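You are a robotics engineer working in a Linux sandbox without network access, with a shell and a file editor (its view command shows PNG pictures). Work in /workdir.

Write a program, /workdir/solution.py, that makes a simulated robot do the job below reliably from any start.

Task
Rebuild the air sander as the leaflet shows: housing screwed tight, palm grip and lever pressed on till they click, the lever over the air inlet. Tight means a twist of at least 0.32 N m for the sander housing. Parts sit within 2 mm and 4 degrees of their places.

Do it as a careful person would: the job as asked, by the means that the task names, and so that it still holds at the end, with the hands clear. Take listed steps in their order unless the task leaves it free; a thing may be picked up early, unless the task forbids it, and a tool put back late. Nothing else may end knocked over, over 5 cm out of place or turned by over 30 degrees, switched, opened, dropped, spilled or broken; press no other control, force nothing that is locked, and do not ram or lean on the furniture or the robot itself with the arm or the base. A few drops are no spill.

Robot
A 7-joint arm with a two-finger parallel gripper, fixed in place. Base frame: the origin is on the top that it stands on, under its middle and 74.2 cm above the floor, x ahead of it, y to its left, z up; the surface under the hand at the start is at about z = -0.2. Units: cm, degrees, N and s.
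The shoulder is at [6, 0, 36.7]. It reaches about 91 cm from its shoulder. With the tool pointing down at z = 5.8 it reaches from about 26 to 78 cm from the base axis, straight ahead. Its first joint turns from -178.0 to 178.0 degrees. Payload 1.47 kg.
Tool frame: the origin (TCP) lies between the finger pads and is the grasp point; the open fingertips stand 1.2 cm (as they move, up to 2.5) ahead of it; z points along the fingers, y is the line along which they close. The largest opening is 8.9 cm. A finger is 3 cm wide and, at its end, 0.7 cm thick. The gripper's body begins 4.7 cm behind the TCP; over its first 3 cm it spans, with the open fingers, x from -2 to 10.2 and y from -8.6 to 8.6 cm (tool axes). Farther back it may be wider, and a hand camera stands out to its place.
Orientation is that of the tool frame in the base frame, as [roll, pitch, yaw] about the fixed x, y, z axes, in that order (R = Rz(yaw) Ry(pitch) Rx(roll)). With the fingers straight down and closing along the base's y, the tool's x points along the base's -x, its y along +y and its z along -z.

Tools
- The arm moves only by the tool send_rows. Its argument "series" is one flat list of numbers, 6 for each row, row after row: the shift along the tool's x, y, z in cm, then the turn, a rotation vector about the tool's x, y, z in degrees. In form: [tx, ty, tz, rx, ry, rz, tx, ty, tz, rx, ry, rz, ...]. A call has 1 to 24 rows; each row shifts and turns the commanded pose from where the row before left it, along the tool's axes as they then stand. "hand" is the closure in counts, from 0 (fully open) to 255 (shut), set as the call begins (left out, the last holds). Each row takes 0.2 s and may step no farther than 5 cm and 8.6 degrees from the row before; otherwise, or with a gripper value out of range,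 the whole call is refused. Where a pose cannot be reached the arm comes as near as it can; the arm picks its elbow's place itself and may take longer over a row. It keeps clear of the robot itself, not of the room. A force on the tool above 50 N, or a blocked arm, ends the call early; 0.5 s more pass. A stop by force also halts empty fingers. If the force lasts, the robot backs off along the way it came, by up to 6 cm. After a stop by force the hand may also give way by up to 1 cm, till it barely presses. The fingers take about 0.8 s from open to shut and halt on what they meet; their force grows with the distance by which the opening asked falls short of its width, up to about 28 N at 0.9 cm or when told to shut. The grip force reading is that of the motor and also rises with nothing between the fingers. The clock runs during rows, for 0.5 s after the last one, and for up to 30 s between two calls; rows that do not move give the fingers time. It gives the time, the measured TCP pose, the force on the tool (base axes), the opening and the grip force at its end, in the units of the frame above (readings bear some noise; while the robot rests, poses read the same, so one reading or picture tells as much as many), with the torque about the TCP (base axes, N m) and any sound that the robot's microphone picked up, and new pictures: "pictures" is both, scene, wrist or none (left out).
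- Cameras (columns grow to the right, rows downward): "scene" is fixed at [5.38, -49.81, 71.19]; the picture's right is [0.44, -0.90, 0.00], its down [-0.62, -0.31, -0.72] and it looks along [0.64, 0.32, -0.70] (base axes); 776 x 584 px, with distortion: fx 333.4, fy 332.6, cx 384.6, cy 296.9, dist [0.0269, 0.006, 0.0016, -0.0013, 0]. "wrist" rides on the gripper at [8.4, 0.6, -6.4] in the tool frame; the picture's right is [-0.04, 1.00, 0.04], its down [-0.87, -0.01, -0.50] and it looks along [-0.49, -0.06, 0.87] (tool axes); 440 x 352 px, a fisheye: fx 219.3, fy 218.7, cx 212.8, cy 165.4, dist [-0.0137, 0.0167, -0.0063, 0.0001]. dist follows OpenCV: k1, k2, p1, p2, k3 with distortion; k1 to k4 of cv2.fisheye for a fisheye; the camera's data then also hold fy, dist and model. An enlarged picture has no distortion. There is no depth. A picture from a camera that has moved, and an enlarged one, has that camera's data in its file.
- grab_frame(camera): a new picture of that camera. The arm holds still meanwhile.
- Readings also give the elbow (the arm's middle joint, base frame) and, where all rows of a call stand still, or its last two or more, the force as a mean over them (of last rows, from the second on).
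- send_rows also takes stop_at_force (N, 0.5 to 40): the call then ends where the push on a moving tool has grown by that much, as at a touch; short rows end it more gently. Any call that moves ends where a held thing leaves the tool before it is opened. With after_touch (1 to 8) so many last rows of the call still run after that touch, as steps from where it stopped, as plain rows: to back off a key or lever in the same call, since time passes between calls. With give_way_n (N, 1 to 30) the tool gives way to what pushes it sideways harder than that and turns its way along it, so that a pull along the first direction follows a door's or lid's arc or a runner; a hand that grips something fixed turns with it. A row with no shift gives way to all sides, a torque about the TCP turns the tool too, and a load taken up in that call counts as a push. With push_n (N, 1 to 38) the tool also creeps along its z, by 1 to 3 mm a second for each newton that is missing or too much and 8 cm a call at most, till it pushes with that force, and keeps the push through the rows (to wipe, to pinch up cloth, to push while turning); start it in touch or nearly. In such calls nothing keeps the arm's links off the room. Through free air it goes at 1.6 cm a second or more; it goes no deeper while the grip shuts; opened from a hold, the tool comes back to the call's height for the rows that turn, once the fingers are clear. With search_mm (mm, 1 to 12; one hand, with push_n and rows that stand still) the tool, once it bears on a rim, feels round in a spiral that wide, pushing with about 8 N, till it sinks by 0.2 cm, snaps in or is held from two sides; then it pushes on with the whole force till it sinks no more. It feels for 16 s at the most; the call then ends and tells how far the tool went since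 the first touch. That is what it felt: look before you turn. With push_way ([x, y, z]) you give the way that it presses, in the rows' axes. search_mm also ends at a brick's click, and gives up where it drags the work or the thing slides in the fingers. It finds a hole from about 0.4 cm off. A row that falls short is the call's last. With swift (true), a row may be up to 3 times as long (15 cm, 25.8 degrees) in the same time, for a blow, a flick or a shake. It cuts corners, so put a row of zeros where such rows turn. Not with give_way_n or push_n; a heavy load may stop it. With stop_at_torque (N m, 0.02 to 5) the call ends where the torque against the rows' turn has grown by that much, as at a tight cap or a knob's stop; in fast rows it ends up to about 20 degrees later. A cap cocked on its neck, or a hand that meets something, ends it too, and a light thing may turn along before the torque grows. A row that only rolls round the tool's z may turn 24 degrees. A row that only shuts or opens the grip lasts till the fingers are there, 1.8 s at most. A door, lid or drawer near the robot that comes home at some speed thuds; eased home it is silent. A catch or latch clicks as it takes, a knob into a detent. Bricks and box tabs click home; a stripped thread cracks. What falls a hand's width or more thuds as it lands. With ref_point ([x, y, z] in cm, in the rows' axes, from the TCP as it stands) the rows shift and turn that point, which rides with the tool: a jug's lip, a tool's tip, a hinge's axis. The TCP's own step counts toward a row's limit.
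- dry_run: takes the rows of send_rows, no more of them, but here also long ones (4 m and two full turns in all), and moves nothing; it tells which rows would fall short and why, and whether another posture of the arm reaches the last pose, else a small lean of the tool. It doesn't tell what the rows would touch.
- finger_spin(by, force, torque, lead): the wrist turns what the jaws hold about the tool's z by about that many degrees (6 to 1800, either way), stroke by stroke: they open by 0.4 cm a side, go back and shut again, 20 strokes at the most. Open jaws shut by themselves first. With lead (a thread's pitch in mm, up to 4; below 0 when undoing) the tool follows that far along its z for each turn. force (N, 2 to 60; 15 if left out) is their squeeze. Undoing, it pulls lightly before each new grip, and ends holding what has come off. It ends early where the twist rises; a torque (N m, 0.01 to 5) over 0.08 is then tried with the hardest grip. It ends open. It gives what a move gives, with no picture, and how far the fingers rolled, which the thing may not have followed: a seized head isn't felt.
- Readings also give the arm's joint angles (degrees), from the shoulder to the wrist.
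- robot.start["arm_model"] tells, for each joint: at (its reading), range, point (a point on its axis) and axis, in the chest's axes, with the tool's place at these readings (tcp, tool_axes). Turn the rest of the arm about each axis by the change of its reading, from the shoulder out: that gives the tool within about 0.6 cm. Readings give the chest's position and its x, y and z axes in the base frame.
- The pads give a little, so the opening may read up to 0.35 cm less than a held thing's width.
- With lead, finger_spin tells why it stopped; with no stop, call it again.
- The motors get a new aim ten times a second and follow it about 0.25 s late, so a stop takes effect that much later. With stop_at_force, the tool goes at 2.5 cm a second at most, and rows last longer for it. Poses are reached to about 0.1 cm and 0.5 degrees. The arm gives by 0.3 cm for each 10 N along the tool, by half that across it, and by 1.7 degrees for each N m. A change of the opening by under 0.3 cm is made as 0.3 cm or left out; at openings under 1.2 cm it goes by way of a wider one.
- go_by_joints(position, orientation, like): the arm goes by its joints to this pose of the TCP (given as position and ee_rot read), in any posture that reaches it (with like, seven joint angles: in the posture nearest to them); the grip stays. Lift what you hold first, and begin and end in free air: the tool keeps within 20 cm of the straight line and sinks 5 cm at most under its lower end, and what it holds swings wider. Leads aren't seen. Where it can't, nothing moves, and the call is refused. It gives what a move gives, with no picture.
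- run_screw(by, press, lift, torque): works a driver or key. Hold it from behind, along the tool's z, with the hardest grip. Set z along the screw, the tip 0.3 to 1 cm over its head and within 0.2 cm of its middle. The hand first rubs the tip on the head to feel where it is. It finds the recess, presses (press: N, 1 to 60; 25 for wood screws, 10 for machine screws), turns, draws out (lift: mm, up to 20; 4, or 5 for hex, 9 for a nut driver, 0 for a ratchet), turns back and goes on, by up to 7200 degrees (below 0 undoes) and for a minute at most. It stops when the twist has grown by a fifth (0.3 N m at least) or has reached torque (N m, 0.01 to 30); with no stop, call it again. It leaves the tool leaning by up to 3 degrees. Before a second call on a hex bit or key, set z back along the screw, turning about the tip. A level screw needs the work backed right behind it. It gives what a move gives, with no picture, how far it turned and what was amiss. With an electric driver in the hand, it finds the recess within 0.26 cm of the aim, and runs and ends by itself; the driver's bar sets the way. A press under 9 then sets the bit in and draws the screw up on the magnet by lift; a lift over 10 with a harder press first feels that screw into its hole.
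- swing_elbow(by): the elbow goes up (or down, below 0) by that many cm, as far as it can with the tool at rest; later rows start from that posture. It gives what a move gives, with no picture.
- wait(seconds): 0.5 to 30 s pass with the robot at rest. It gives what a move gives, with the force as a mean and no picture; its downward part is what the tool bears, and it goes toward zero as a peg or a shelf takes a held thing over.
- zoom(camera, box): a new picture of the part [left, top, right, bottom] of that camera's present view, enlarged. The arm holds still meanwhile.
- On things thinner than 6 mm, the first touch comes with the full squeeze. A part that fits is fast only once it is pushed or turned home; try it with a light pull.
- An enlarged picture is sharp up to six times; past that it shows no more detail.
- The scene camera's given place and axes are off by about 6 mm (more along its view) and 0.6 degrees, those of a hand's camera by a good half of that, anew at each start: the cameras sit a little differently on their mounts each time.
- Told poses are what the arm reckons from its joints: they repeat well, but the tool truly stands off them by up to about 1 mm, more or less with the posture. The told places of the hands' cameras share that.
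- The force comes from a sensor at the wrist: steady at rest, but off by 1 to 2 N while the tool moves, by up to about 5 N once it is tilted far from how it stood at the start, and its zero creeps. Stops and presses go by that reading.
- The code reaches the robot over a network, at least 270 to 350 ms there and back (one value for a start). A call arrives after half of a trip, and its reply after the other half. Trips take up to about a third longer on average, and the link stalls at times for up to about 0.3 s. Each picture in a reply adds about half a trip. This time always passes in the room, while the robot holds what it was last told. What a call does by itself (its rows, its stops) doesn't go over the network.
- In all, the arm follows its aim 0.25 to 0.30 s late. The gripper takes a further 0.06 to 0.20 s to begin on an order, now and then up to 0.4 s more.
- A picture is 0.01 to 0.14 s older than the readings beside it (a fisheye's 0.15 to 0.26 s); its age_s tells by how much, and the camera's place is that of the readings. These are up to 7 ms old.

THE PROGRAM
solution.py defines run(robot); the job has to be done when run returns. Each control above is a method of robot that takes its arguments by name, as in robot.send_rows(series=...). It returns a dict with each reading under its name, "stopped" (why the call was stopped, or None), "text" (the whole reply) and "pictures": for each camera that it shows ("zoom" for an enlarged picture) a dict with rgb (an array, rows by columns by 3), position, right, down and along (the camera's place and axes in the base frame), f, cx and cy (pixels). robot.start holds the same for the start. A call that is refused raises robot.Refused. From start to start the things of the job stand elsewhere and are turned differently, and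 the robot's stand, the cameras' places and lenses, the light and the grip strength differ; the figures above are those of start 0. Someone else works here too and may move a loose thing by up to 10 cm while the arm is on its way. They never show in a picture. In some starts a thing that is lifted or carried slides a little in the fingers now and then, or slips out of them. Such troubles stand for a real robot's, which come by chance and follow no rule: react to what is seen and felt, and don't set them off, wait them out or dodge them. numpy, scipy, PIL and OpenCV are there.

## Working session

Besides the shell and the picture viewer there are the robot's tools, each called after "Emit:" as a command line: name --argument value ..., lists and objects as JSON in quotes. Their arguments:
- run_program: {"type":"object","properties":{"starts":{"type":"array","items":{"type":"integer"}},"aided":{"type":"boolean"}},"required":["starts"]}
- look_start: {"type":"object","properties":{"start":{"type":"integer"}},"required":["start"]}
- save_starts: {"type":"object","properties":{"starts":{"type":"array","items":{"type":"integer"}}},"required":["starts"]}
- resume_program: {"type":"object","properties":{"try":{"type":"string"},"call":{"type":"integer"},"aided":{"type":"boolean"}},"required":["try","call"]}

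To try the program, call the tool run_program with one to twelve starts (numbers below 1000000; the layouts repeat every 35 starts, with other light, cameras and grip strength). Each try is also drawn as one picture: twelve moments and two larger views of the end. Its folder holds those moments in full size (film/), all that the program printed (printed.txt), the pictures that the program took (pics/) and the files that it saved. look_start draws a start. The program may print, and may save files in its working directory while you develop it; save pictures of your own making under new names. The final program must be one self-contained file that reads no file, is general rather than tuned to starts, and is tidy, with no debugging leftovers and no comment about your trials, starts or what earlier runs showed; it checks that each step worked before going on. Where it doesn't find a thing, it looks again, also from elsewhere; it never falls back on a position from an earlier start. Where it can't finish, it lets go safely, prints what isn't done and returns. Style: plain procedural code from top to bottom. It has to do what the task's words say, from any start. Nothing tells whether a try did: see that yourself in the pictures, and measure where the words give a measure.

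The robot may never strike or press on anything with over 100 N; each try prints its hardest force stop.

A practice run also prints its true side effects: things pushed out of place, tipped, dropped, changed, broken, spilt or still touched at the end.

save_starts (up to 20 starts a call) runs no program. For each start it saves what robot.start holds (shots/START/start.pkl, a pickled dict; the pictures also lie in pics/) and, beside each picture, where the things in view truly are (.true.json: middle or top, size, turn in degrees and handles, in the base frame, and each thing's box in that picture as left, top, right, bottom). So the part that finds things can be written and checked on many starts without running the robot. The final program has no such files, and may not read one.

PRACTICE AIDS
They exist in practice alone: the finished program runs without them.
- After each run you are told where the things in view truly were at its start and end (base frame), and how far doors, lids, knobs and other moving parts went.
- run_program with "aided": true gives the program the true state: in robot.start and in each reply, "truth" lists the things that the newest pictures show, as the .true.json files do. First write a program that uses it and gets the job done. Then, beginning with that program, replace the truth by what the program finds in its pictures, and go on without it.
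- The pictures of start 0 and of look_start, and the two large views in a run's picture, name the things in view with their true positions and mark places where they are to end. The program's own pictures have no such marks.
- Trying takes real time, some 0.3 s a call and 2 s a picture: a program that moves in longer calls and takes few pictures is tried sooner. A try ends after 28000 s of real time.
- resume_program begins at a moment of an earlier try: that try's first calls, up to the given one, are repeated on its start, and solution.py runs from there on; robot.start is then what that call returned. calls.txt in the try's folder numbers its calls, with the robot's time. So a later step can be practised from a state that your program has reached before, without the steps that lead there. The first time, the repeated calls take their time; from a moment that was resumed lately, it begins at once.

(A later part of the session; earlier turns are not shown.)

```bash
cd /workdir && cat src/p4_parts.py
```

```text
# ---------------------------------------------------------------- finding and measuring parts

def sized(pose):
    """A pose that also brings nominal sizes to their true scale."""
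    return pose @ np.diag([world["scale"]] * 3 + [1])


def middle_of(name, pose):
    return carried(sized(pose), [0, 0, PARTS[name].height / 2])


def drum(radius, bottom, top, count=12):
    """The corners of an upright cylinder."""
    return np.vstack([circle(radius, height, count=count)[:, :3] for height in (bottom, top)])


def corners(name):
    """Points that span a part's body, then those of the housing's inlet."""
    length, radius, height = PARTS[name][:3]
    rim = circle(radius, 0, count=12)[:, :3]
    if length:
        rim = np.array([(x, y, 0) for x in np.linspace(-length, length, 6) for y in (-radius, radius)])
    extra = [(5.9, 0, 4.5), (3, -1, 5.5), (3, 1, 3.5)] if name == "housing" else []
    return np.array([*rim, *(rim + [0, 0, height]), *extra])


def lowest(name, pose):
    return carried(sized(pose), corners(name))[:, 2].min()


def grounded(name, pose):
    return above(pose, world["table"] - lowest(name, pose))


def about_middle(name, pose, turn):
    """A part's pose after a turn about its middle, given in the base's axes."""
    return shift(*middle_of(name, pose)) @ turn @ shift(*-middle_of(name, pose)) @ pose


def remember(name, pose):
    """Keeps a part's pose, and blocks that cover it."""
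    world["parts"][name], world["blocks"][name] = pose, []
    points = carried(sized(pose), corners(name))
    disc = not PARTS[name].length and abs(pose[2, 2]) > 0.9
    for group, rounded in ((points[:24], disc), (points[24:], False))[:1 + (name == "housing")]:
        middle, size, heading = cv2.minAreaRect(group[:, :2].astype("f"))
        shape = (0, 0, 0.52 * max(size)) if rounded else (size[0] / 2, size[1] / 2, 0)
        world["blocks"][name].append((*middle, heading, *shape, group[:, 2].max()))
    if name == "holder" and "vane" in world["loose"]:
        world["blocks"]["vanes"] = [block_at(pose, 2 * VANE_PITCH + 0.15, 0.4, 0, 2.1)]


def stances(name):
    """The ways a part may rest: its pose on the ground, and the level, shape and colour of what shows."""
    length, radius, height, colour, face = PARTS[name]
    if name == "housing":
        solids = [drum(radius, 0, 5.75), drum(2.2, 5, 6.5), drum(0.74, 6, 6.9),
                  carried(shift(0, 0, 4.4) @ spin("y", 90), drum(0.865, 2.5, 3.9))]
        rests = [shift(-3.3, 0, radius) @ spin("y", 90) @ spin("z", roll) for roll in (-67, 67)]
        return [(rest, radius, [carried(above(rest, -radius), solid) for solid in solids], colour)
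                for rest in (np.eye(4), *rests)]
    ways, turns = [(np.eye(4), height, face, colour)], [(spin("x", 90), radius)]
    if name not in world["fallen"]:
        return ways
    if name == "vane":
        ways, turns = [], turns + [(spin("y", 90), length), (np.eye(4), height / 2)]
    if "bearing" in name:
        colour = "grey"
        ways.append((np.eye(4), height, [(0.5, face[0][0]), (face[0][1], radius)], colour))
    # On edge, polished steel mirrors the table at both ends.
    shown = [0.75 if colour == "grey" and not length else 1, 1, 1]
    for turn, level in turns:
        rest = turn @ shift(0, 0, -height / 2)
        ways.append((above(rest, level), level, [carried(rest, corners(name) * shown)], colour))
    return ways


def spot(name, views, place, half, lifts=(0,), ruled_out=()):
    """What looks most like a part around a place, or lifted off its level by some heights.

    Gives a score and a rough pose for each of the part's stances, the best first.
    """
    found, in_holder = [], world["blocks"].get("vanes", []) if name == "vane" else []
    for rest, level, shapes, colour in stances(name):
        round_face = all(len(shape) == 2 for shape in shapes)
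        headings = [0] if round_face else range(0, 180 if len(shapes) == 1 else 360, 10)
        grid = table_grid(place, half, 0.125 if round_face or abs(np.hstack(shapes)).max() < 2 else 0.25)
        allowed = (norm((grid - world["foot"])[..., :2], axis=-1) > 3) == (height_of(place) < 3)
        for point in [*ruled_out, *in_holder]:
            allowed &= norm(grid[..., :2] - point[:2], axis=-1) > 0.9
        ground = name in world["fallen"] and distance_to_blocks(on_table(grid), [name, "stand"]) < 0.5
        score, pose = likeliest(best_match(views, grid + [0, 0, (level + lift) * world["scale"]],
                                           colour, shapes, headings, allowed, ground) for lift in lifts)
        found.append((score, sized(pose) @ above(rest, -level) @ inv(sized(np.eye(4)))))
    return sorted(found, key=lambda pair: -pair[0])


def take_stock(views):
    """Notes where the loose parts show clearly, in some views with their middles and half widths."""
    for name in world["loose"] - world["fallen"]:
        score, pose = likeliest(spot(name, [view], on_table(point), half)[0] for view, point, half in views)
        if score > (0.7 if name in world["parts"] else 0.55):
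            remember(name, pose)


def silhouette(name, camera):
    """The outline of a part that shows its side to a place in its own frame."""
    radius, height = PARTS[name][1:3]
    points = drum(radius - 0.01, 0.01, height - 0.01, 48)
    if name == "lever":
        profile = [(-3.48, 0), (-3.48, 0.6), (-3.19, 0.97), (-0.2, 0.97), (3.5, 0.2), (3.5, 0)]
        points = np.array([(x, y, z) for x, z in profile for y in (-radius, radius)])
    across = Rotation.align_vectors([[0, 0, 1]], [camera])[0].apply(points - camera)
    rim = points[ConvexHull(across[:, :2] / across[:, 2:]).vertices]
    return [line(a, b, ANY, int(1 + 24 * norm(a - b) / np.ptp(points)))
            for a, b in zip(rim, np.roll(rim, -1, 0))]


def underside(name):
    """The edges that show of a part that lies upside down."""
    if name == "lever":
        return (strip([(-3.48, 0), (-0.2, 0), (3.5, 0)], 0.725, ANY)
                + strip([(SOCKET - 0.485, 0), (SOCKET + 0.485, 0)], 0.365, ANY))
    rings = {"lower plate": [(2.316, 0.06), (1.24, 0)], "palm grip": [(2.7, 0.06), (0.78, 0.74)],
             "upper plate": [(2.31, 0.1), (2.14, 0.12), (0.54, 0.44)]}
    return [circle(*ring) for ring in rings[name]]


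def outline(name, camera):
    """The edges of a part that show from a place in its own frame."""
    length, radius, height, colour, face = PARTS[name]
    front, back = direction(camera) + np.array([[-60, 60], [95, 265]])
    steep = norm(camera[:2]) < 0.25 * camera[2]
    far_side, near_count = ((0, 360), 0) if steep else (back, 24)
    if camera[2] < -0.62 * norm(camera) and name in ONE_WAY_UP:
        edges = underside(name)
    elif camera[2] < 0.62 * norm(camera) and name != "housing":
        edges = silhouette(name, camera)
    elif "bearing" in name:
        seal = np.array(BLUE if colour == "blue" else RED)
        edges = [circle(face[0][1] - 0.005, height, seal), circle(0.69, height, -seal)]
    elif name == "lower plate":
        edges = [circle(0.53, 1.165), circle(2.316, 1.42, GREY)]
    elif name == "upper plate":
        edges = [circle(2.31, 1.07, WARM, far_side), circle(0.54, 0.7, count=32),
                 circle(1.125, 1.12, ANY, front, 16), circle(2.315, -0.12, ANY, front, near_count)]
    elif name == "cylinder":
        edges = [circle(2.057, 1.826, GREY), circle(1.722, 1.826, np.negative(GREY))]
        edges[1][:, 0] += 0.12
    elif name == "palm grip":
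        edges = [circle(0.797, height, count=32), circle(2.7, 0.04, DARK, front, near_count),
                 circle(*((2.72, 0.49) if steep else (2.61, 0.97)), DARK, far_side, 32)]
    elif name == "rotor":
        edges = [circle(0.502, 1.81, count=30), circle(radius, 0, DARK, front, near_count)]
        for slot in range(0, 360, 72):
            rim = carried(spin("z", slot) @ shift(0, 0, 1.8),
                          [(1.5, 0.18, 0), (0.67, 0.18, 0), (0.67, -0.18, 0), (1.5, -0.18, 0)])
            edges += [line(a, b, SLOT, count) for a, b, count in zip(rim, rim[1:], (8, 3, 8))]
            edges.append(circle(1.522, height, ANY, (slot + 14, slot + 58), 6))
    elif name == "housing":
        edges = [circle(0.739, 6.87), circle(radius, -0.06, WARM, front, near_count),
                 circle(radius, 5.73, WARM, far_side)]
        edges += strip([(2.85, 4.4), (3.8, 4.4)], 0.865, WARM)[::2]
        edges += strip([(4.7, 4.4), (5.8, 4.4)], 0.4, WARM)[::2]
    elif name == "lever":
        edges = strip([(-3.19, 0.945), (-0.2, 0.92), (3.49, 0.13)], 0.725, GREY)
        edges += [line((x, -y, 0.895), (x, y, 0.895), LIGHT, 12) for x, y in ((-0.234, 0.7), (-0.18, -0.7))]
    else:
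        edges = strip([(-length, height), (0, height), (length, height)], radius,
                      WARM if name == "holder" else ANY)
    return np.vstack(edges)


def variants(pose, turns, *steps):
    """A pose turned by some angles, each also after some level steps to and fro."""
    return [pose @ shift(*step, 0) @ spin("z", turn)
            for step in [(0, 0), *steps, *np.negative(steps)] for turn in turns]


def measure(name, views, guesses, spread, spans=(14, 9, 5, 3, 2)):
    """Fits a part's edges to some views. Gives the share of them that was found, and its pose.

    The told places of later views may be a little off against the first.
    """
    def posed(x, view):
        return sized(inv(eye(view)) @ shift(*x[6:] * (view is not views[0]), 0) @ guess @ moved(x))

    fits = []
    for guess in guesses:
        outlines = [outline(name, carried(inv(guess), eye(view)[:3, 3])) for view in views]
        x, found = fit_edges(views, outlines, posed, np.zeros(8), spans, np.r_[spread, 0.05, 0.05])
        fits.append((found.mean() - min(0.1, 0.01 * norm(x[3:5])) - (norm(x[:3]) > 3), guess @ moved(x)))
    _fit(views, name, guesses[0], likeliest(fits))  #D
    return likeliest(fits)


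def part_view(name, pose):
    length, radius, height = PARTS[name][:3]
    return close_view(middle_of(name, pose), 1.1 * max(length, radius, 0.7 * height) + 1)


def measure_vane(views, guess):
    """Fits a loose vane to its colour in some views. Gives how well it matches, and its pose."""
    middle, grid = middle_of("vane", guess), table_grid(0, 2, 0.04)
    seen = np.array([sample(view, grid + middle, colours(view)["brown"]) for view in views])

    def away(x):
        pose = shift(*-middle) @ about_middle("vane", guess, moved(x))
        level = spin("z", direction(pose[:3, 0 if lean(pose) < 45 else 2]))
        solid = carried(inv(level) @ sized(pose), corners("vane"))
        return np.array([outside([solid], level, grid, eye(view)[:3, 3] - middle) for view in views])

    x = least_squares(lambda x: np.r_[np.ravel(np.clip(0.5 - 10 * away(x), 0, 1) - seen), x[3:5] / 2],
                      np.zeros(6), x_scale=[0.1, 0.1, 0.1, 5, 5, 5], max_nfev=20).x
    inside, near = away(x) < 0, away(x) < 0.4
    overlap = seen[inside].sum() / np.maximum(seen, inside)[near].sum()
    return overlap ** 1.5, about_middle("vane", guess, moved(x))


def doubt(name, view, pose):
    """What speaks against a part's pose: nothing bears it, it is inside the work, or shows the wrong face."""
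    middle, upright = middle_of(name, pose), lean(pose) < 90
    points = np.array([*carried(sized(pose), corners(name)), middle])
    gap = min(lowest(name, pose) - world["table"], distance_to_blocks(points, [name]).min())
    sunk = name in SEATS and norm((middle - world["foot"])[:2]) < 2.3 and height_of(middle) < SEATS[name].home
    wrong_face = False
    if "plate" in name and abs(pose[2, 2]) > 0.7:
        pocket = find_edges(view, circle(1.15, PARTS[name].height * upright), sized(inv(eye(view)) @ pose), 9)
        wrong_face = (pocket[2].mean() > 0.5) != (upright == (name == "upper plate"))
    return 0.3 * max(0, abs(gap) - 0.5) + 0.5 * wrong_face + sunk


def make_out(name, views, rough):
    """The pose of a part that close views show near a rough pose, and how much speaks for it."""
    place = np.r_[middle_of(name, rough)[:2], lowest(name, rough)]
    lifts, flips, tilts = [0], [np.eye(4)], [np.eye(4)]
    spread, spans = (0.3, 0.3, 0.08, 1, 1, 30), (14, 9, 5, 3, 2)
    if name in world["fallen"]:
        lifts = np.arange(0, 2.6, 0.5) if height_of(place) < 3 else np.arange(-2, 5, 0.5)
        tilts += [spin(axis, angle) for axis in "xy" for angle in (-20, 20)]
        spread, spans = (0.3, 0.3, 0.4, 15, 15, 30), (24, 18, *spans)
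        if name in ONE_WAY_UP:
            flips.append(above(spin("x", 180), PARTS[name].height * world["scale"]))
    unknown = {"rotor": [range(0, 72, 12)], "cylinder": [range(0, 360, 45)], "lever": [(0, 180), (0.3, 0)]}
    fits = []
    for score, guess in spot(name, views, place, 3 + max(PARTS[name][:3]), lifts):
        if name == "housing" and lean(guess) > 45:
            tries = [(0.25 + 0.7 * score, guess)]
        elif name == "vane":
            tries = [measure_vane(views, guess)]
        else:
            tries = []
            for tilt in tilts:
                guesses = variants(about_middle(name, guess, tilt), *unknown.get(name, [[0]]))
                tries += [measure(name, views, guesses @ flip, spread, spans) for flip in flips]
                if likeliest(tries)[0] > 0.7:
                    break
        fits += [(found + 0.3 * score - doubt(name, views[0], pose), pose) for found, pose in tries]
        found, pose = likeliest(tries); log("fit", name, score, found, lean(pose), height_of([0, 0, lowest(name, pose)]), _err(name, pose))  #D
    return likeliest(fits)


def settled(name, pose):
    """A pose that is nearly level and nearly on the table, made quite so."""
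    axis = abs(pose[2, :3]).argmax()
    slope = np.degrees(np.cross(pose[:3, axis], [0, 0, np.sign(pose[2, axis])]))
    if not PARTS[name].length and axis < 2:
        slope = np.degrees(np.cross([0, 0, pose[2, 2]], pose[:3, 2]))
    level = about_middle(name, pose, moved(np.r_[0, 0, 0, slope]))
    gap = lowest(name, level) - world["table"]
    return grounded(name, level) if norm(slope) < 15 and gap < 0.3 - 0.015 * norm(slope) else pose


def inspect(name, rough):
    """Looks at what seems to be a loose part from above and from one side, or two. Its pose, or None."""
    place = middle_of(name, rough)
    sight = (arm["pose"] @ arm["camera"])[:3, 3] - place
    if norm(sight - [0, 0, LOOK_DISTANCE]) > 5 and not look_down_on(place, LOOK_DISTANCE):
        return None
    world["steep view"], fits = part_view(name, rough), []
    for apart in (10, 20):
        slanted = [part_view(name, rough)] if look_down_on(place, LOOK_DISTANCE, apart) else []
        if fits and not slanted:
            break
        _rough([world["steep view"], *slanted], name, rough)  #D
        fits.append(make_out(name, [world["steep view"], *slanted], rough))
        if not 0.3 < fits[-1][0] < (1 if name in world["fallen"] else 0.85):
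            break
    merit, pose = likeliest(fits)
    if merit < 0.72 or name == "vane" and on_work(name, pose):
        return None
    remember(name, settled(name, pose))
    return world["parts"][name]


def places_to_search(name):
    """Points to look at and from how far: where a part was last, then all over the table."""
    last = on_table(middle_of(name, world["parts"].get(name, on_shaft(0))))
    points = world["floor"][2::22, 2::22][hull_of(world["bare"])[2::22, 2::22]]
    points = sorted(points[abs(reach(points) - 52) < 36], key=lambda point: norm(point - last))
    places = [(last, LOOK_DISTANCE)] + [(point, SURVEY_DISTANCE) for point in [last, *points]]
    if name in world["fallen"] and norm(last - world["foot"]) < 5:
        places.insert(0, (np.r_[world["foot"][:2], world["blocks"]["work"][0][-1]], LOOK_DISTANCE))
    return places


def likenesses(name):
    """Rough poses of what looks like a part; in a second round, fainter ones and all its stances count."""
    places = places_to_search(name)
    if name in world["fallen"] and name in world["blocks"]:
        yield world["parts"][name]
    for least in (0.5, 0.25):
        ruled_out = []
        for point, distance in places:
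            log("EV s") if distance > LOOK_DISTANCE else 0  #D
            if not look_down_on(point, distance):
                continue
            view = close_view(point, 0.46 * distance)
            take_stock([(view, point, 0.47 * distance)])
            for _ in range(5):
                score, pose = spot(name, [view], point, 0.47 * distance, ruled_out=ruled_out)[0]
                log("spot", name, score, middle_of(name, pose), lean(pose))  #D
                if score < (least if distance > LOOK_DISTANCE else 0.25):
                    break
                ruled_out.append(middle_of(name, pose))
                yield pose
        world["fallen"].add(name)


def locate(name):
    """Finds a part and measures it. Its pose, or None."""
    for rough in likenesses(name):
        pose = inspect(name, rough)
        if pose is not None:
            return pose
    return None


def key_point(name, pose):
    """The point of a part's underside that has to find its seat."""
    return carried(sized(pose), [SOCKET * (name == "lever"), 0, 0])


def on_work(name, pose):
    """Whether a part has entered its seat."""
    key = key_point(name, pose)
    aside = norm((key - world["foot"])[:2])
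    entered = height_of(key) < SEATS[name].entered and lean(pose) < 30
    return entered and aside < (1.7 if name == "vane" else 0.4)
```

```bash
cd /workdir && cat src/p5_handle.py
```

```text
# ---------------------------------------------------------------- picking up and putting down

def width_of(name):
    return 2 * PARTS[name].radius * world["scale"]


def opening_for(width, spare=1.2):
    return min(width + spare, WIDEST)


def holding(width):
    return abs(arm["width"] - width) < max(0.2, 0.25 * width)


def dropped(name):
    """Whether the fingers have lost their part. It is then looked for from under the hand on."""
    if arm["width"] < 0.1 and arm["load"]:
        log("EV lost")  #D
        world["parts"][name] = shift(*on_table(arm["pose"][:3, 3]))
        world["fallen"].add(name)
        arm["load"] = []
    return not arm["load"]


def floor_for(name, pose):
    """How low the fingertips may come beside a part."""
    heights = carried(sized(pose), corners(name))[:, 2]
    return max(heights.min(), world["table"]) + min(0.15, 0.25 * np.ptp(heights) - 0.06)


def grasp_at(point, heading, tilt, roll, width, floor):
    """The tool pose with the low end of the pads at a point, or as near as a floor allows."""
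    tip = fingertip(width)
    pose = shift(*point) @ pointing_down(heading, tilt, roll) @ shift(np.clip(tilt / 20, -1, 1), 0, 0.5 - tip)
    ends = [(x, y * (width / 2 + 1.3), tip) for x in (-1.5, 1.5) for y in (-1, 1)]
    return above(pose, max(0, floor - carried(pose, ends)[:, 2].min()))


def best_of(poses, costs, opening, skip):
    """The index of the tool pose with the least cost and room to spare, or None. It varies after misses."""
    gaps = room_at(poses, opening, skip)
    costs = costs + np.random.default_rng(arm["misses"]).uniform(0, 20 * arm["misses"], len(costs))
    costs = np.where(gaps > 0.15, costs - 60 * np.minimum(gaps, 1.2), np.inf)
    return None if np.isinf(costs.min()) else costs.argmin()


def look_again(name, pose):
    """The pose of a part from where the hand hovers, or None if it is no longer there."""
    if name in world["fallen"] and lean(pose) > 0.01:
        return pose
    view = part_view(name, pose)
    if lean(pose) > 45 or name == "holder":
        shown = covered(view, carried(sized(pose), corners(name)[:24]))
        share = colours(view)[PARTS[name].colour][shown].sum() / max(shown.sum(), 1)
        log("again", name, share)  #D
        return pose if share > 0.6 else None
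    found, now = measure(name, [view], variants(pose, (0, 10, -10), (0, 0.2)),
                         (0.2, 0.2, 0.003, 0.05, 0.05, 5), (12, 7, 4, 2))
    log("again", name, found, (now - pose)[:3, 3], lean(now))  #D
    if found < 0.55 or norm((now - pose)[:3, 3]) > 0.5:
        return None
    return shift(*(now - pose)[:2, 3], 0) @ pose


def let_go(room=1.2):
    send(np.zeros((4, 6)), hand=counts(arm["width"] + room))
    arm["load"] = []


def lift_to(height):
    """Raises the TCP to a height. If what it holds sticks, it lets go of that and gives False."""
    rise(np.clip(height - arm["aim"][2, 3], 0, 1.2), 0.4)
    came = arm["force"][2] > -10 and rise(height - arm["aim"][2, 3], 0.5, stop_at_force=10)
    stuck = not came and arm["width"] > 0.1
    if stuck:
        log("EV stuck")  #D
        let_go()
    if not came:
        rise(height - arm["aim"][2, 3])
    return not stuck


def squared(name, pose):
    """A part's pose once the closing fingers have turned it square to themselves."""
    flat = abs(pose[2, 2]) > 0.7
    askew = wrap(direction(pose[:3, 0 if flat else 2]) - direction(arm["pose"][:3, 1]), 90)
    return about_middle(name, pose, spin("z", -askew)) if PARTS[name].length or not flat else pose


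def pick_up(name, pose, grasp, opening):
    """Grips a part, deeper after each miss, and lifts it. Gives its pose in the tool's frame, or None."""
    arm["misses"] += 1
    set_opening(opening)
    if not travel(above(grasp, HOVER)):
        log("EV noway")  #D
        return None
    now = look_again(name, pose)
    if now is None:
        log("EV gone")  #D
        return None
    way = (now - pose + grasp - arm["pose"])[:3, 3]
    slide(way * [1, 1, 0.2])
    deeper = 0.3 * min(arm["misses"] - 1, 4) * (name in world["fallen"] and name != "housing")
    if not rise(0.8 * way[2] - deeper, 0.4, stop_at_force=4):
        rise(0.15)
    reached = arm["pose"][2, 3] - grasp[2, 3] < 1.3
    if reached:
        send(np.zeros((4, 6)), hand=255)
    if not reached or arm["width"] < 0.1:
        log("EV nogrip")  #D
        world["fallen"].add(name)
        rise(grasp[2, 3] + HOVER - arm["aim"][2, 3])
        return None
    held = inv(arm["pose"]) @ squared(name, now)
    arm["load"] = [np.c_[carried(sized(held), corners(name)), np.full(len(corners(name)), 0.3)]]
    world["blocks"].pop(name, None)
    lift_to(grasp[2, 3] + HOVER)
    if dropped(name):
        return None
    arm["misses"] = 0
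    return held


def free_places(name, stance):
    """Poses on the table for a part that rests as in stance, the handiest first."""
    middle, stance = middle_of(name, stance) * [1, 1, 0], grounded(name, stance)
    inland = ndimage.distance_transform_edt(hull_of(lumps(world["bare"])[0])) * ROOM_CELL > 10
    spots = world["floor"][::3, ::3][(inland & (abs(reach(world["floor"]) - 46) < 22))[::3, ::3]]
    turns = np.repeat([np.arange(-180, 180, 22.5)], len(spots), 0).ravel()
    poses = np.tile([spin("z", turn) @ shift(*-middle) @ stance for turn in turns[:16]], (len(spots), 1, 1))
    poses[:, :2, 3] += np.repeat(spots[:, :2], 16, 0)
    points = (sized(poses) @ np.c_[corners(name), np.ones(len(corners(name)))].T)[:, :3].swapaxes(1, 2)
    cost = 0.2 * norm(points.mean(1) - middle, axis=1) + 0.005 * abs(turns)
    cost += (abs(reach(points) - 46) - 19).clip(0).max(1)
    gaps = distance_to_things(points * [1, 1, 0], [name]).min(1)
    cost += (3.5 - gaps).clip(0)
    cost += (14 - distance_to_things(points.mean(1) + [0, 0, 15], [name])).clip(0)
    cost[gaps < 1] = np.inf
    return poses[np.argsort(cost)[:320]]


def set_down(name, held, places, later=()):
    """Puts the held part at the first of some places with room for that, and for a later grasp."""
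    opening, tools = opening_for(arm["width"]), places @ inv(held)
    tools = above(tools, max(0, 0.01 - hand_height(tools[0], opening)))
    gaps = np.minimum(room_at(tools, opening), clearance(postures(above(tools, HOVER)), opening, load=arm["load"]))
    for grasps in later:
        gaps = np.minimum(gaps, np.max([room_at(places @ grasp, opening) for grasp in grasps], 0))
    for tool in tools[np.argsort(-np.minimum(gaps, 1.5), kind="stable")[:4]]:
        if dropped(name) or travel(above(tool, HOVER)):
            break
    for short, step in ((0.7, 0.3), (-0.25, 0.12)):
        way = min(lowest(name, arm["pose"] @ held) - world["table"], hand_height(arm["pose"], opening) - 0.15)
        if dropped(name) or not rise(short - way, step, stop_at_force=3):
            break
    if not dropped(name):
        remember(name, grounded(name, arm["pose"] @ held))
        let_go()
    slide(HOVER * (np.array([0, 0, 0.5]) - arm["aim"][:3, 2]), 1.5)


def pinches(name, pose):
    """Where a part can be pinched as it lies: a point, the width, the hand's headings and an extra depth."""
    length, radius, height = PARTS[name][:3]
    middle, axis = [0, 0, height / 2], pose[:3, 2]
    across = pose[:3, 1] if length else np.cross(axis, [0, 0, 1])
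    ways = [([SOCKET * (name == "lever"), 0, height / 2], 2 * radius, across, 0),
            (middle, 2 * length, pose[:3, 0], 0), (middle, height, axis, 0)]
    if name == "holder":
        ways += [([along, 0, height / 2], 2 * radius, across, 0) for along in (-4.2, 4.2)]
    if name == "housing":
        # End to end, the fingertips stay short of the stud.
        ways = [([0, 0, 2.1], 2 * radius, across, 0.6), ([0, 0, 3.25], 6.5, axis, -1.7)]
    return [(carried(sized(pose), point), width * world["scale"],
             direction(closing) + np.arange(90, 450, 180 if norm(closing) > 0.1 else 15), depth)
            for point, width, closing, depth in ways if 0 < width < 7.5 and abs(closing[2]) < 0.72]


def loose_grasps(name, pose):
    """Kinds of grasp for moving a part as it lies, the surest first.

    Each has an opening, the blocks that the fingers may come down on, tool poses and their costs.
    """
    heights, floor = carried(sized(pose), corners(name))[:, 2], floor_for(name, pose)
    for level in (heights.min() + 0.3, min(heights.max() - 0.3, heights.min() + 1)):
        low = [other for other, group in world["blocks"].items() if all(block[-1] < level for block in group)]
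        for (point, width, headings, depth), spare in product(pinches(name, pose), (2.6, 1.2, 0.5)):
            opening, rolls = opening_for(width, spare), (0, 15, -15, 30, -30) if depth > 0 else [0]
            skews = [0] + [skew for skew in (15, -15, 30, -30) if len(headings) == 2
                           and width + 0.05 * abs(skew) < (opening - 0.3) * np.cos(np.radians(skew))]
            ways = np.array([(heading + skew, tilt, roll, abs(tilt) + 2 * abs(skew) + 2 * abs(roll))
                             for heading, skew, tilt, roll in product(headings, skews, TILTS, rolls)])
            grasps = [grasp_at(point, *way[:3], width, floor) for way in ways] @ shift(0, 0, depth)
            yield opening, [name, *low], grasps, ways[:, 3] + 0.05 * abs(wrap(ways[:, 0] - bearing(point)))


def move_part(name, pose, places, later=(), insist=False):
    """Lifts a part as it lies and puts it down elsewhere. False if there is no way to grip it.

    It prefers a grasp that suits the first of the places, or insists on one.
    """
    for opening, skip, grasps, costs in loose_grasps(name, pose):
        unsuited = room_at(above(places[0], 0.1) @ inv(pose) @ grasps, opening, [name]) < 0.15
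        costs[unsuited] += np.inf if insist else 70
        best = best_of(grasps, costs, opening, skip)
        if best is not None:
            log("move", name, "cost", costs[best], "opening", opening)  #D
            held = pick_up(name, pose, grasps[best], opening)
            if held is not None:
                set_down(name, held, places, later)
            return True
    log("EV nograsp")  #D
    return False


def tipping_grasps(name, pose):
    """Slanted grasps for tipping a part onto its underside, and its pose after each.

    One that is upside down is turned just so far that it falls the right way.
    """
    point, width, headings, _ = pinches(name, pose)[0]
    back, tilts = {"housing": (0.3, (50, -35)), "vane": (0.75, (64,))}.get(name, (0, (64,)))
    grasps, ends = [], []
    for heading in headings[::1 + len(headings) // 12]:
        ahead = spin("z", heading)
        angle = np.degrees(np.arctan2(-pose[:3, 2] @ ahead[:3, 0], pose[2, 2]))
        angle %= 360 if name in (*ONE_WAY_UP, "housing") else 180
        for tilt in tilts if angle < 200 else ():
            grasps.append(grasp_at(point - carried(ahead, [back, 0, 0.5]), heading + 180 * (tilt < 0), tilt, 0,
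                                   width, floor_for(name, pose)))
            ends.append(about_middle(name, pose, ahead @ spin("y", min(angle, 120)) @ inv(ahead)))
    return np.array(grasps), ends, opening_for(width, 1.8)


def tip_up(name, pose):
    """Turns a part the right way up, or first lays it where the hand has room for that."""
    grasps, ends, opening = tipping_grasps(name, pose)
    best = best_of(grasps, 50 * (grasps[:, 2, 0] < 0), opening, [name])
    if best is None:
        return move_part(name, pose, free_places(name, pose), [inv(pose) @ grasps])
    log("EV tip")  #D
    held = pick_up(name, pose, grasps[best], opening)
    if held is not None:
        later = [inv(on_shaft(0)) @ working_grasps(name, on_shaft(0))[:2]] if name == "housing" else []
        set_down(name, held, free_places(name, ends[best]), later)
    return True


def working_grasps(name, pose):
    """The upright grasps with which a part can be put in its place."""
    turns = {"lever": (0, 180), "vane": (0,), "housing": (180, 0, 155, -155, 25, -25)}
    height = SEATS[name].hold * world["scale"] + fingertip(width_of(name))
    return np.array([shift(*key_point(name, pose) + [0, 0, height]) @ pointing_down(heading_of(pose) + turn)
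                     @ shift(-1.05 * (name == "vane"), 0, 0) for turn in turns.get(name, range(0, 360, 15))])


def plan_transfer(name, poses, homes):
    """The best part pose, grasp and home among the given ones, or None if none is in reach."""
    width, skip = opening_for(width_of(name)), [name]
    if name == "vane":
        poses, skip = [*poses, *(poses @ spin("z", 180))], [name, "holder", "vanes"]
    wanted = bearing(world["foot"]) + 90 * (name == "housing")
    options = [(pose, grasp) for pose in poses for grasp in working_grasps(name, pose)]
    ends = [min(homes, key=lambda home: abs(wrap(heading_of(home @ inv(pose) @ grasp) - wanted)))
            for pose, grasp in options]
    tools = [end @ inv(levelled(pose)) @ grasp for end, (pose, grasp) in zip(ends, options)]
    grasps = np.array(options)[:, 1]
    costs = 0.2 * abs(wrap(heading_of(grasps) - bearing(grasps[:, :3, 3])))
    costs += 100 * (name == "housing") * abs(np.sin(np.radians(heading_of(grasps) - heading_of(poses[0]))))
    costs[room_at(tools, width, WORK) < 0.15] = np.inf
    best = best_of(grasps, costs, width, skip)
    return None if best is None else (*options[best], ends[best], tools[best])


def levelled(pose):
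    return shift(*pose[:3, 3]) @ spin("z", heading_of(pose))
```

```bash
cd /workdir && cat src/p6_job.py
```

```text
# ---------------------------------------------------------------- putting parts on the work

def sink_to(point, height, step, force):
    """Lowers the tool till a point of its frame is at a nominal height, or till it touches."""
    way = (height - height_of(carried(arm["pose"], point))) * world["scale"]
    rise(way, step, stop_at_force=force)
    return height_of(carried(arm["pose"], point))


def line_up(point, target):
    """Brings a point of the tool's frame down to a target, taking out the arm's lag on the way."""
    for height, gain in ((0.9, 1), (0.45, 0.7), (0, 0.7)):
        miss = target + [0, 0, height] - carried(arm["pose"], point)
        if not slide(miss * [gain, gain, 1], 0.5, stop_at_force=5):
            break
    log("lined up", 10 * (target - carried(arm["pose"], point)))  #D


def check_hold(name, held):
    """Measures how the part sits between the fingers. None if it does not sit fit to be put in."""
    pose = levelled(arm["pose"] @ shift(0, -key_point(name, held)[1], 0) @ held)
    if name in ("vane", "housing"):  # they go in deep enough for a slide not to matter
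        return inv(arm["pose"]) @ pose
    found, now = measure(name, [part_view(name, pose)], [pose], (0.1, 0.1, 0.05, 0.5, 0.5, 10))
    log("in hand", name, found, "d", np.round(10 * (inv(arm["pose"]) @ (now - pose))[:3, 3], 1), "axis",  #D
        np.degrees((inv(arm["pose"]) @ now)[:2, 2]).round(1), _err(name, now))  #D
    return inv(arm["pose"]) @ now if found > (0.25 if name == "lever" else 0.42) and lean(now) < 4 else None


def insert(name, held, home):
    """Lowers the held part onto the work and feels around if it catches. True if it went in."""
    seat, key = SEATS[name], key_point(name, held)
    target = np.r_[key_point(name, home)[:2], on_shaft(seat.meets + 0.3)[2, 3]]
    for aside in FEELING:
        line_up(key, target + arm["aim"][:3, :2] @ aside)
        height = sink_to(key, seat.entered - 0.25, 0.2, 4)
        if height > seat.entered and name != "vane" and holding(width_of(name)):
            send(np.zeros((2, 6)), push_n=8, search_mm=4)
            log("EV feel", round(height, 2))  #D
            height = height_of(carried(arm["pose"], key))
        if height < seat.entered:
            height = sink_to(key, seat.home - 0.1, 0.25, 7 if "bearing" in name else 3)
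        log("insert", name, height, aside)  #D
        if height < seat.entered or not holding(width_of(name)):
            return holding(width_of(name))
        if not lift_to(target[2] + key[2] + 1.3):
            return True
    return False


def bed_vane(held, home, last):
    """Takes the held vane to the root of its slot.

    The last one also squares the others. They keep their direction while the rotor turns, till they
    jam askew in their slots; so it turns the rotor that far, and back by their play.
    """
    free, key = arm["force"], key_point("vane", held)
    slide(0.1 * home[:3, 0] + [0, 0, 0.06], 0.06)
    slide(0.025 * (arm["force"] - free) * [1, 1, 0])
    if last:
        way, shaft = np.copysign(1, arm["joints"][6]), carried(inv(arm["pose"]), world["foot"]) * [1, 1, 0]
        send([[0, 0, 0, 0, 0, -2 * way]] * 7, ref_point=shaft.tolist())
        goal = carried(arm["pose"] @ shift(*shaft) @ spin("z", VANE_PLAY * way), key - shaft)
        send([[0, 0, 0, 0, 0, way]] * 5, ref_point=shaft.tolist())
        arm["aim"] = arm["pose"]
        for _ in range(5):
            miss = (goal - carried(arm["pose"], key)) * [1, 1, 0]
            if norm(miss) > 0.02:
                slide(0.7 * miss)
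            log("bed", way * wrap(direction(carried(arm["pose"], key) - world["foot"]) - direction(goal - world["foot"])), way)  #D


def bring(name, poses, homes):
    """Takes a part from one of its poses to one of its homes, and lets go there.

    True if it went in, False if not, and None if there is no upright grasp for it.
    """
    plan = plan_transfer(name, poses, homes)
    if plan is None:
        return None
    pose, grasp, home, tool = plan
    held = pick_up(name, pose, grasp, opening_for(width_of(name)))
    if held is None:
        return False
    hover = above(tool, (max(SEATS[name].meets, SHAFT_TOP) - SEATS[name].home) * world["scale"] + 2)
    arrived = travel(hover)
    sits = check_hold(name, held) if arrived and holding(width_of(name)) else None
    done = sits is not None and insert(name, sits, home)
    world["fallen"].add(name)
    if done:
        if name == "vane":
            bed_vane(sits, home, last=len(homes) == 1)
        let_go(0.6 if name == "vane" else 1.0)
        world["parts"][name] = home
    if arrived:
        lift_to(hover[2, 3])
    if not dropped(name):
        log("EV aside")  #D
        set_down(name, held, free_places(name, levelled(pose)))
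    return done


def advance(name, homes):
    """Finds a part and puts it on the work, or first makes it handy.

    True if it is in, False if not yet, and None if nothing more can be done.
    """
    pose = locate(name)
    if pose is None:
        return None
    if on_work(name, pose):
        log("EV onwork")  #D
        return True
    done = bring(name, [pose], homes) if lean(pose) < 3 and height_of(pose[:3, 3]) < 0.3 else None
    if done is not None:
        return done
    shifted = tip_up(name, pose) if lean(pose) > 45 else move_part(name, pose, free_places(name, pose))
    return False if shifted else None


def put_on(name, homes):
    for _ in range(12):
        done = advance(name, homes)
        if done is not False:
            break
    world["loose"].discard(name)
    world["blocks"].pop(name, None)
    return bool(done)


def clicked():
    return "snap" in arm["heard"] or "click" in arm["heard"]


def press(name, force, heading=None):
    """Pushes a part with the fingertips till it clicks, or bears that force at home.

    Gives by how much its top then stands proud.
    """
    seat = SEATS[name]
    top, tip = seat.home + PARTS[name].height, [0, 0, fingertip(seat.astride)]
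    start = on_shaft(max(top + 0.6, SHAFT_TOP + 0.9))
    heading = bearing(world["foot"]) if heading is None else heading
    if not travel(above(start, tip[2] + 1.3) @ pointing_down(heading), WORK):
        return np.inf
    set_opening(seat.astride)
    line_up(tip, start[:3, 3])
    unloaded = arm["aim"]
    proud = sink_to(tip, top - 0.6, 0.25, 3) - top
    for _ in range(32):
        log("press", name, proud, arm["force"])  #D
        if proud > 0.12:
            force = np.clip(arm["force"][2] + 5, force, FIRM_PUSH)
        if clicked() or proud < -0.4 or arm["force"][2] > force:
            break
        if not slide([*0.015 * arm["force"][:2], -0.3], 0.15):
            force = TOUCH  # it has borne more than enough
        proud = height_of(carried(arm["pose"], tip)) - top
    slide([*(unloaded - arm["aim"])[:2, 3], (arm["pose"] - arm["aim"])[2, 3] + 0.2], 0.5)
    rise(unloaded[2, 3] + 1.5 - arm["aim"][2, 3], 1)
    return proud


def turn_part(name, height, enough):
    """Grips a part on the work, turns it by half a turn or till it has that twist, and lets go.

    Gives the greatest twist felt, or None if the hand did not get there.
    """
    hover = above(working_grasps(name, on_shaft(height))[0], 2.8)
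    hover[:3, :3] = pointing_down(bearing(world["foot"]) + 90)[:3, :3]
    set_opening(opening_for(width_of(name)))
    if not travel(hover, WORK) or not slide((above(hover, -2.8) - arm["pose"])[:3, 3], 0.5, stop_at_force=8):
        rise(3)
        return None
    idle = arm["twist"]
    send(np.zeros((3, 6)), hand=255)
    tightening = send([[0, 0, 0, 0, 0, 7.5]] * 24, push_n=4, stop_at_torque=0.15)["stopped"]
    twist = arm["twist"] - idle
    for _ in range(18):
        if not (tightening or twist > 0.12) or abs(twist) >= enough:
            break
        send([[0, 0, 0, 0, 0, 2], np.zeros(6)])
        twist = max(twist, arm["twist"] - idle)
    turned = (heading_of(hover) - heading_of(arm["pose"]) + 20) % 360 - 20
    log("stroke", turned, twist, tightening)  #D
    let_go()
    rise(2.8)
    send([[0, 0, 0, 0, 0, -turned / 12]] * 12)
    return twist


def fit_part(name, homes, force, heading=None):
    """Puts a part on the work and makes sure by touch that it is home."""
    arm["heard"] = ""
    for _ in range(3):
        if not put_on(name, homes):
            return False
        proud = press(name, force, heading)
        if proud > 0.2:
            proud = press(name, FIRM_PUSH, heading)
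        log("RESULT", name, proud, arm["heard"])  #D
        if proud > -0.4:
            return proud < 0.2
    return False


def fit_disc(name, force, headings=range(0, 360, 10)):
    """Puts a round part of the motor on the shaft."""
    done = fit_part(name, [on_shaft(SEATS[name].home, heading) for heading in headings], force)
    block_work(2.4, SEATS[name].home + PARTS[name].height)
    return done


def slid_out(view, slot):
    """How far the vane in a slot stands from its root."""
    warmth = sample(view, carried(slot, table_grid([1.1, 0, 1.79], 0.7, 0.02)[20:-20])) @ WARM
    return 0.02 * ndimage.center_of_mass(ramp(warmth / warmth.max(), 0.5, 0.8))[1] - 0.7


def rotor_slots():
    """The directions of the rotor's empty slots, and how far at most a vane has slid outward.

    None if the rotor cannot be made out. A vane that lies across a slot does not fill it.
    """
    rotor, turns = on_shaft(SEATS["rotor"].home), np.arange(0, 360, 72)
    if not look_down_on(middle_of("rotor", rotor), 18):
        return None, 0
    view = part_view("rotor", rotor)
    found, rotor = measure("rotor", [view], variants(rotor, range(0, 72, 6)),
                           (0.05, 0.05, 0.003, 0.05, 0.05, 20), (7, 4, 3, 2))
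    slots = sized(np.array(variants(rotor, turns)))
    middle, *beside = tones(np.mean([[sample(view, carried(slot, table_grid([*point, 1.79], 0.1, 0.05)))
                                      for slot in slots]
                                     for point in ((1.25, 0), (1.12, -0.38), (1.12, 0.38))], (2, 3)))[0]
    filled = (middle > 0.25) & (np.max(beside, 0) < 0.25)
    slid = max((slid_out(view, slot) for slot in slots[filled]), default=0)
    log("slots", found, heading_of(rotor), 10 * (rotor - on_shaft(5.28))[:3, 3], middle, np.max(beside), slid)  #D
    return heading_of(rotor) + turns[~filled] if found > 0.45 else None, slid


def seat_vanes(slid):
    """Turns the cylinder, if need be, till its narrow side has pushed every vane back into its slot."""
    for _ in range(4):
        if slid > 0.17:
            log("EV cam")  #D
            turn_part("cylinder", SEATS["cylinder"].home, 0)
            slid = rotor_slots()[1]
    return slid < 0.22


def standing_vanes(holder):
    """The poses of the vanes in the holder. From above, each is a stripe redder than the wood beside it."""
    poses = []
    for along in np.arange(-2, 3) * VANE_PITCH:
        patch = carried(sized(holder), table_grid([along, 0, 2.08], 0.7, 0.05)[10:19])
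        red, _, light = tones(sample(world["steep view"], patch).mean(0))
        tone, world["wood"] = red + 0.3 * light, red.min()
        if (tone[8:-8] - np.maximum(tone[:-16], tone[16:])).max() > 0.07:
            poses.append(shift(*carried(sized(holder), [along, 0, 0.29])) @ spin("z", heading_of(holder) + 90))
    log("vanes", len(poses))  #D
    return poses


def fit_vanes():
    """Fills the rotor's five slots. A vane that has left the holder is tried first."""
    world["loose"].discard("vane")
    for _ in range(40):
        slots, slid = rotor_slots()
        if slots is None or not len(slots):
            world["blocks"].pop("vanes", None)
            return slots is not None and seat_vanes(slid)
        homes = [on_shaft(SEATS["vane"].home, slot + 180) @ shift(-1.16 * world["scale"], 0, 0)
                 for slot in slots]
        holder = locate("holder")
        poses = [] if holder is None else standing_vanes(holder)
        world["blocks"]["vanes"] = [block_at(pose, 0.4, 0.15, 0, 2.1) for pose in poses]
        stray = len(poses) < len(slots) and (arm["misses"] < 4 or not poses)
        if stray and advance("vane", homes) is not None:
            continue
        if not poses:
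            return False
        if bring("vane", poses, homes) is None:
            world.setdefault("holder's place", holder)
            ends = [[inv(holder) @ working_grasps("vane", pose @ spin("z", turn))[0] for turn in (0, 180)]
                    for pose in (poses[0], poses[-1])]
            if not move_part("holder", holder, free_places("holder", holder), ends):
                return False
    return False


def return_holder():
    """Puts the holder back if it had to be moved into reach."""
    place = world.get("holder's place")
    nearby = np.vstack([[0, 0, 0], *(circle(radius, 0, count=8)[:, :3] for radius in (1.5, 3))])
    for attempt in range(0 if place is None else 3):
        pose = locate("holder")
        if pose is None:
            return False
        askew = wrap(heading_of(pose) - heading_of(place), 180)
        if norm((pose - place)[:3, 3]) < 3.6 and abs(askew) < 20:
            return True
        places = [shift(*point) @ spin("z", heading_of(pose) - askew) for point in place[:3, 3] + nearby]
        move_part("holder", pose, np.array(places), insist=attempt == 0)
    return place is None


def find_inlet():
    """Notes the direction of the fitted housing's inlet. False if it cannot be made out."""
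    housing = on_shaft(SEATS["housing"].home)
    for apart in (0, 8):
        look_down_on(middle_of("housing", housing), 26, apart)
        view = part_view("housing", housing)
        ring = carried(sized(housing), circle(3.4, 4.8, count=360)[None, :, :3])
        rough = ndimage.gaussian_filter1d(tones(sample(view, ring))[0][0], 9, mode="wrap").argmax()
        found, pose = measure("housing", [view], [housing @ spin("z", rough)],
                              (0.05, 0.05, 0.01, 0.1, 0.1, 5), (6, 4, 2))
        log("inlet", found, rough, heading_of(pose), _err("housing", pose))  #D
        if found > 0.35:
            world["inlet"] = heading_of(pose)
            block_work(2.75, SEATS["lever"].home)
            world["blocks"]["work"].append(block_at(sized(pose) @ shift(4.3, 0, 0), 1.6, 0.9, 0, 8.8))
            return True
    return False


def screw_housing():
    """Puts the housing over the motor and turns it till it is tight and down."""
    if not put_on("housing", [on_shaft(SEATS["housing"].home, turn) for turn in range(0, 360, 2)]):
        return False
    block_work(6, 11.5)
    for stroke in range(14):
        twist = turn_part("housing", max(3.85 - 0.075 * stroke, SEATS["housing"].home), AMPLY_TIGHT)
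        if twist is None or twist > TIGHT:
            break
    rise(5)
    proud = press("housing", TOUCH)
    log("RESULT housing", proud, twist)  #D
    return twist is not None and twist > TIGHT and abs(proud) < 0.2 and find_inlet()


def fit_palm_grip():
    homes = [on_shaft(SEATS["palm grip"].home, heading) for heading in range(0, 360, 10)]
    return fit_part("palm grip", homes, FIRM_PUSH) and clicked()


def fit_lever():
    """Presses the lever on with its thin end over the inlet."""
    home = on_shaft(SEATS["lever"].home, world["inlet"]) @ shift(-SOCKET * world["scale"], 0, 0)
    outward = bearing(world["foot"])
    return fit_part("lever", [home], FIRM_PUSH, outward + wrap(world["inlet"] - outward, 180)) and clicked()


# ---------------------------------------------------------------- the job

def get_ready(robot):
    """Finds and measures the fixture, the parts and what stands around them."""
    start = robot.start
    arm.update(robot=robot, model=start["arm_model"], chest=start["chest position"], heard="", load=[],
               misses=0)
    arm["shoulder"] = np.add(arm["chest"], arm["model"]["point"][0])
    note(start)
    arm["lens"] = as_view(start["pictures"]["wrist"])
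    arm.update(aim=arm["pose"], camera=inv(arm["pose"]) @ arm["lens"]["told"])
    stand = [(0, 4, 0, 14.3, 17.3, 0, 10), (*arm["shoulder"][:2], 0, 0, 0, 6.5, 43)]
    world.clear()
    world.update(mount=np.eye(4), table=0.0, scale=1.05, blocks={"stand": stand}, parts={},
                 loose=set(PARTS), fallen={"vane"}, green=TABLE_TONES, wood=WOOD_REDNESS)
    rise(max(0, 42 - arm["aim"][2, 3]), 4)
    slide(carried(spin("z", bearing(arm["aim"][:3, 3])), [max(0, 42 - reach(arm["aim"][:3, 3])), 0, 0]), 4)
    world["foot"] = find_fixture(start["pictures"]["scene"])
    if world["foot"] is None:
        return False
    wide, close = survey(world["foot"])
    block_work(4, 10)
    map_room(wide)
    if not measure_fixture(world["foot"]) or not touch_shaft():
        return False
    block_work(2.4, SEATS["large bearing"].home)
    block_plate(close[-1][0])
    take_stock(close)
    map_room(wide)
    return True


def run(robot):
    arm["tag"] = "finding"  #D
    if not get_ready(robot):
        print("Nothing is done: the fixture could not be found and measured.")
        return
    steps = {
        "large bearing": lambda: fit_disc("large bearing", 15),
        "lower end plate": lambda: fit_disc("lower plate", TOUCH),
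        "rotor": lambda: fit_disc("rotor", TOUCH, bearing(world["foot"]) + np.arange(36, 360, 72)),
        "cylinder": lambda: fit_disc("cylinder", TOUCH),
        "vanes": fit_vanes,
        "upper end plate": lambda: fit_disc("upper plate", TOUCH),
        "small bearing": lambda: fit_disc("small bearing", 15),
        "housing": screw_housing,
        "palm grip": fit_palm_grip,
        "lever": fit_lever,
    }
    left = list(steps)
    try:
        for name, step in steps.items():
            log("=====", name); arm["tag"] = name  #D
            if not step():
                break
            left.remove(name)
        log("===== end"); arm["tag"] = "end"  #D
        if not return_holder():
            left.append("putting the vane holder back")
    except robot.Refused as refusal:
        print("The robot refused a call:", refusal)
        if arm["load"]:
            rise(-hand_height(arm["pose"], arm["width"]), 0.5, stop_at_force=3)
        let_go()
        rise(HOVER)
    look_down_on(world["foot"], SURVEY_DISTANCE)
    print("Not done: " + ", ".join(left) if left else "The sander is rebuilt.")
    _final()  #D
```

```bash
cd /workdir && cat dev/t61.py; cat src/dev.py; cat build.py; cat s.sh; cat ed.py
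```

```text
exec(open('dev/off.py').read()); VERB[0]=0
import os,time
R=[]
for d in sorted(glob.glob('runs/04[123]_*')):
    L,w,a=pickle.load(open(d+'/log.pkl','rb')); world.clear(); world.update(w); arm.update(a); seen={}
    dec=lambda p: as_view(dict(p,rgb=cv2.imdecode(p['jpg'],1)))
    H=[p for p in L if p.get('fits') and p['fits'][0][0]=='holder' and 'rough' not in p]
    if not H: continue
    world['steep view']=dec(H[0]); standing_vanes(settled('holder',H[0]['fits'][0][4]))
    for v in L:
        if 'rough' not in v or v['rough'][0]!='vane': continue
        n,rough,ids,w=v['rough']
        T=[t for i in ids for t in L[i]['truth'] or [] if t['name']=='rotor vane' and (min(t['tilt'],180-t['tilt'])>12 or t['centre'][2]-world['table']<1.08)]
        T=[t for t in T if norm((middle_of(n,rough)-t['centre'])[:2])<3.5]
        k=tuple(np.round(T[0]['centre'])) if T else ('no',*np.round(rough[:2,3]/6))
        if k in seen or len(ids)<2 or len(seen)>12: continue
        seen[k]=1; world.update(w)
        m,P=make_out(n,[dec(L[i]) for i in ids],rough); P=settled(n,P)
        e=10*(middle_of(n,P)-T[0]['centre']) if T else np.full(3,np.nan)
        R.append((int(d[-3:]),v['i'],m,norm(e[:2]),e[2],T[0]['tilt'] if T else -1,height_of(middle_of(n,P))))
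np.save(sys.argv[1],R)


# ---- dev harness
import pickle as _pk, time as _tm, traceback as _tb
_L=[]; _N=[0]
np.set_printoptions(suppress=True,linewidth=200,precision=3)
def _f(a):
    if isinstance(a,(float,np.floating)): return f'{a:.3f}'
    return str(a)
def log(*a):
    with open('log.txt','a') as f: print(*[_f(x) for x in a],file=f)
_SK=('time_s','position','ee_rot','ft_force','torque','width','finger_force','joint angles','elbow','chest position','chest axes','mean force',"joints allow a turn about the tool's z of")
class _Spy:
    def __init__(s,r): s.r=r; s.start=r.start; s.Refused=r.Refused
    def __getattr__(s,n):
        def call(**k):
            _N[0]+=1
            try: r=getattr(s.r,n)(**k)
            except s.r.Refused as e: log(f'#{_N[0]} REFUSED',n,k,e); raise
            if r.get('pictures'):
                for c,p in r['pictures'].items():
                    p['i']=len(_L); p=dict(p); p['jpg']=cv2.imencode('.png',p.pop('rgb'))[1]
                    p.update(truth=r.get('truth'),pose=arm.get('pose'),width=arm.get('width'),tag=arm.get('tag',''),call=_N[0],mount=world.get('mount'),scale=world.get('scale'),table=world.get('table'),foot=world.get('foot')); _L.append(p); arm['truth']=r.get('truth')
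                log(f'#{_N[0]} pic {len(_L)-1}',n,arm.get('tag',''))
            elif 'position' in r:
                ex=' | '.join(l for l in r['text'].split('\n') if l.split(':')[0] not in _SK).replace("stops so far: 1, the hardest at 50 N","").replace("the force on the tool changed by as much as was asked; the commanded pose now lies on the row's line, as far along as the tool got",'TOUCH')
                log(f"#{_N[0]} {r['time_s']}",n[:4],r['position'],'F',r['ft_force'],'Tz',r['torque'][2],'w',r['width'],np.round(r['joint angles']).astype(int) if n[0]=='g' else {a:b for a,b in k.items() if a not in('series','seconds')} or '',ex)
            return r
        return call
_TN={'lower plate':'lower end plate','upper plate':'upper end plate','rotor':'slotted rotor','cylinder':'motor cylinder','vane':'rotor vane','holder':'vane holder','housing':'sander housing','lever':'throttle lever'}
def _fit(views,name,guess,best):
    import sys
    for v in views: _L[v['i']].setdefault('fits',[]).append((name,sys._getframe(2).f_code.co_name,guess,*best))
def _rough(views,name,rough):
    _L[views[-1]['i']]['rough']=(name,rough,[v['i'] for v in views],{k:__import__('copy').deepcopy(world[k]) for k in('blocks','fallen','parts')})
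def _err(name,pose):
    T=[t for t in arm.get('truth') or [] if t['name']==_TN.get(name,name)]
    if not T: return ''
    m=middle_of(name,pose); t=min(T,key=lambda t:norm(m-t['centre']))
    if name=='housing': m=carried(sized(pose),[1.62,0,3.78])
    return f"TRUE err {np.round(10*(m-t['centre']),1)} yaw {wrap(heading_of(pose)-t['yaw'],{'rotor':72,'vane':180,'holder':180}.get(name,360)):.0f} tilt {t['tilt']}"
def _final():
    arm['tag']='final'; close_view(on_shaft(8)[:3,3],9)
_run=run
def run(robot):
    try: _run(_Spy(robot))
    except BaseException: log(_tb.format_exc()); raise
    finally:
        log('cpu',_tm.process_time()); _pk.dump((_L,{k:v for k,v in world.items() if k!='room'},{k:v for k,v in arm.items() if k in('model','chest','shoulder','camera','white')}),open('log.pkl','wb'))
import sys,re
# usage: build.py dev|final part...
mode=sys.argv[1]; parts=sys.argv[2:]
import glob
if not parts: parts=sorted(glob.glob('src/p*.py'))
s=''.join(open(p).read() for p in parts)
if mode=='final': s=''.join(l for l in s.splitlines(True) if not l.rstrip().endswith('#D')).rstrip()+'\n'
else: s+=open('src/dev.py').read()
open('solution.py','w').write(s); compile(s,'solution.py','exec'); print(len(s.splitlines()),'lines')
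#!/bin/bash
python3 dev/sum.py $1 | sed -E 's/ =-?0\.0[0-9]//g; s/The sander is rebuilt\./OK/; s/  snap//g; s/  thud SLIPstopped://g'
def sub(f,a,b,n=1):
    p='/workdir/src/'+[x for x in __import__('os').listdir('/workdir/src') if x.startswith(f)][0]; s=open(p).read()
    assert s.count(a)>=1,('missing',f,a[:60]); assert n==0 or s.count(a)==n,('many',f,a[:60],s.count(a))
    open(p,'w').write(s.replace(a,b))
def fn(f,name,text):
    import re
    p='/workdir/src/'+[x for x in __import__('os').listdir('/workdir/src') if x.startswith(f)][0]; s=open(p).read()
    a=s.index(f'\ndef {name}(')+1; m=re.search(r'\n\n\n',s[a:]); b=a+m.end()
    open(p,'w').write(s[:a]+(text.strip('\n')+'\n\n\n' if text else '')+s[b:])
```

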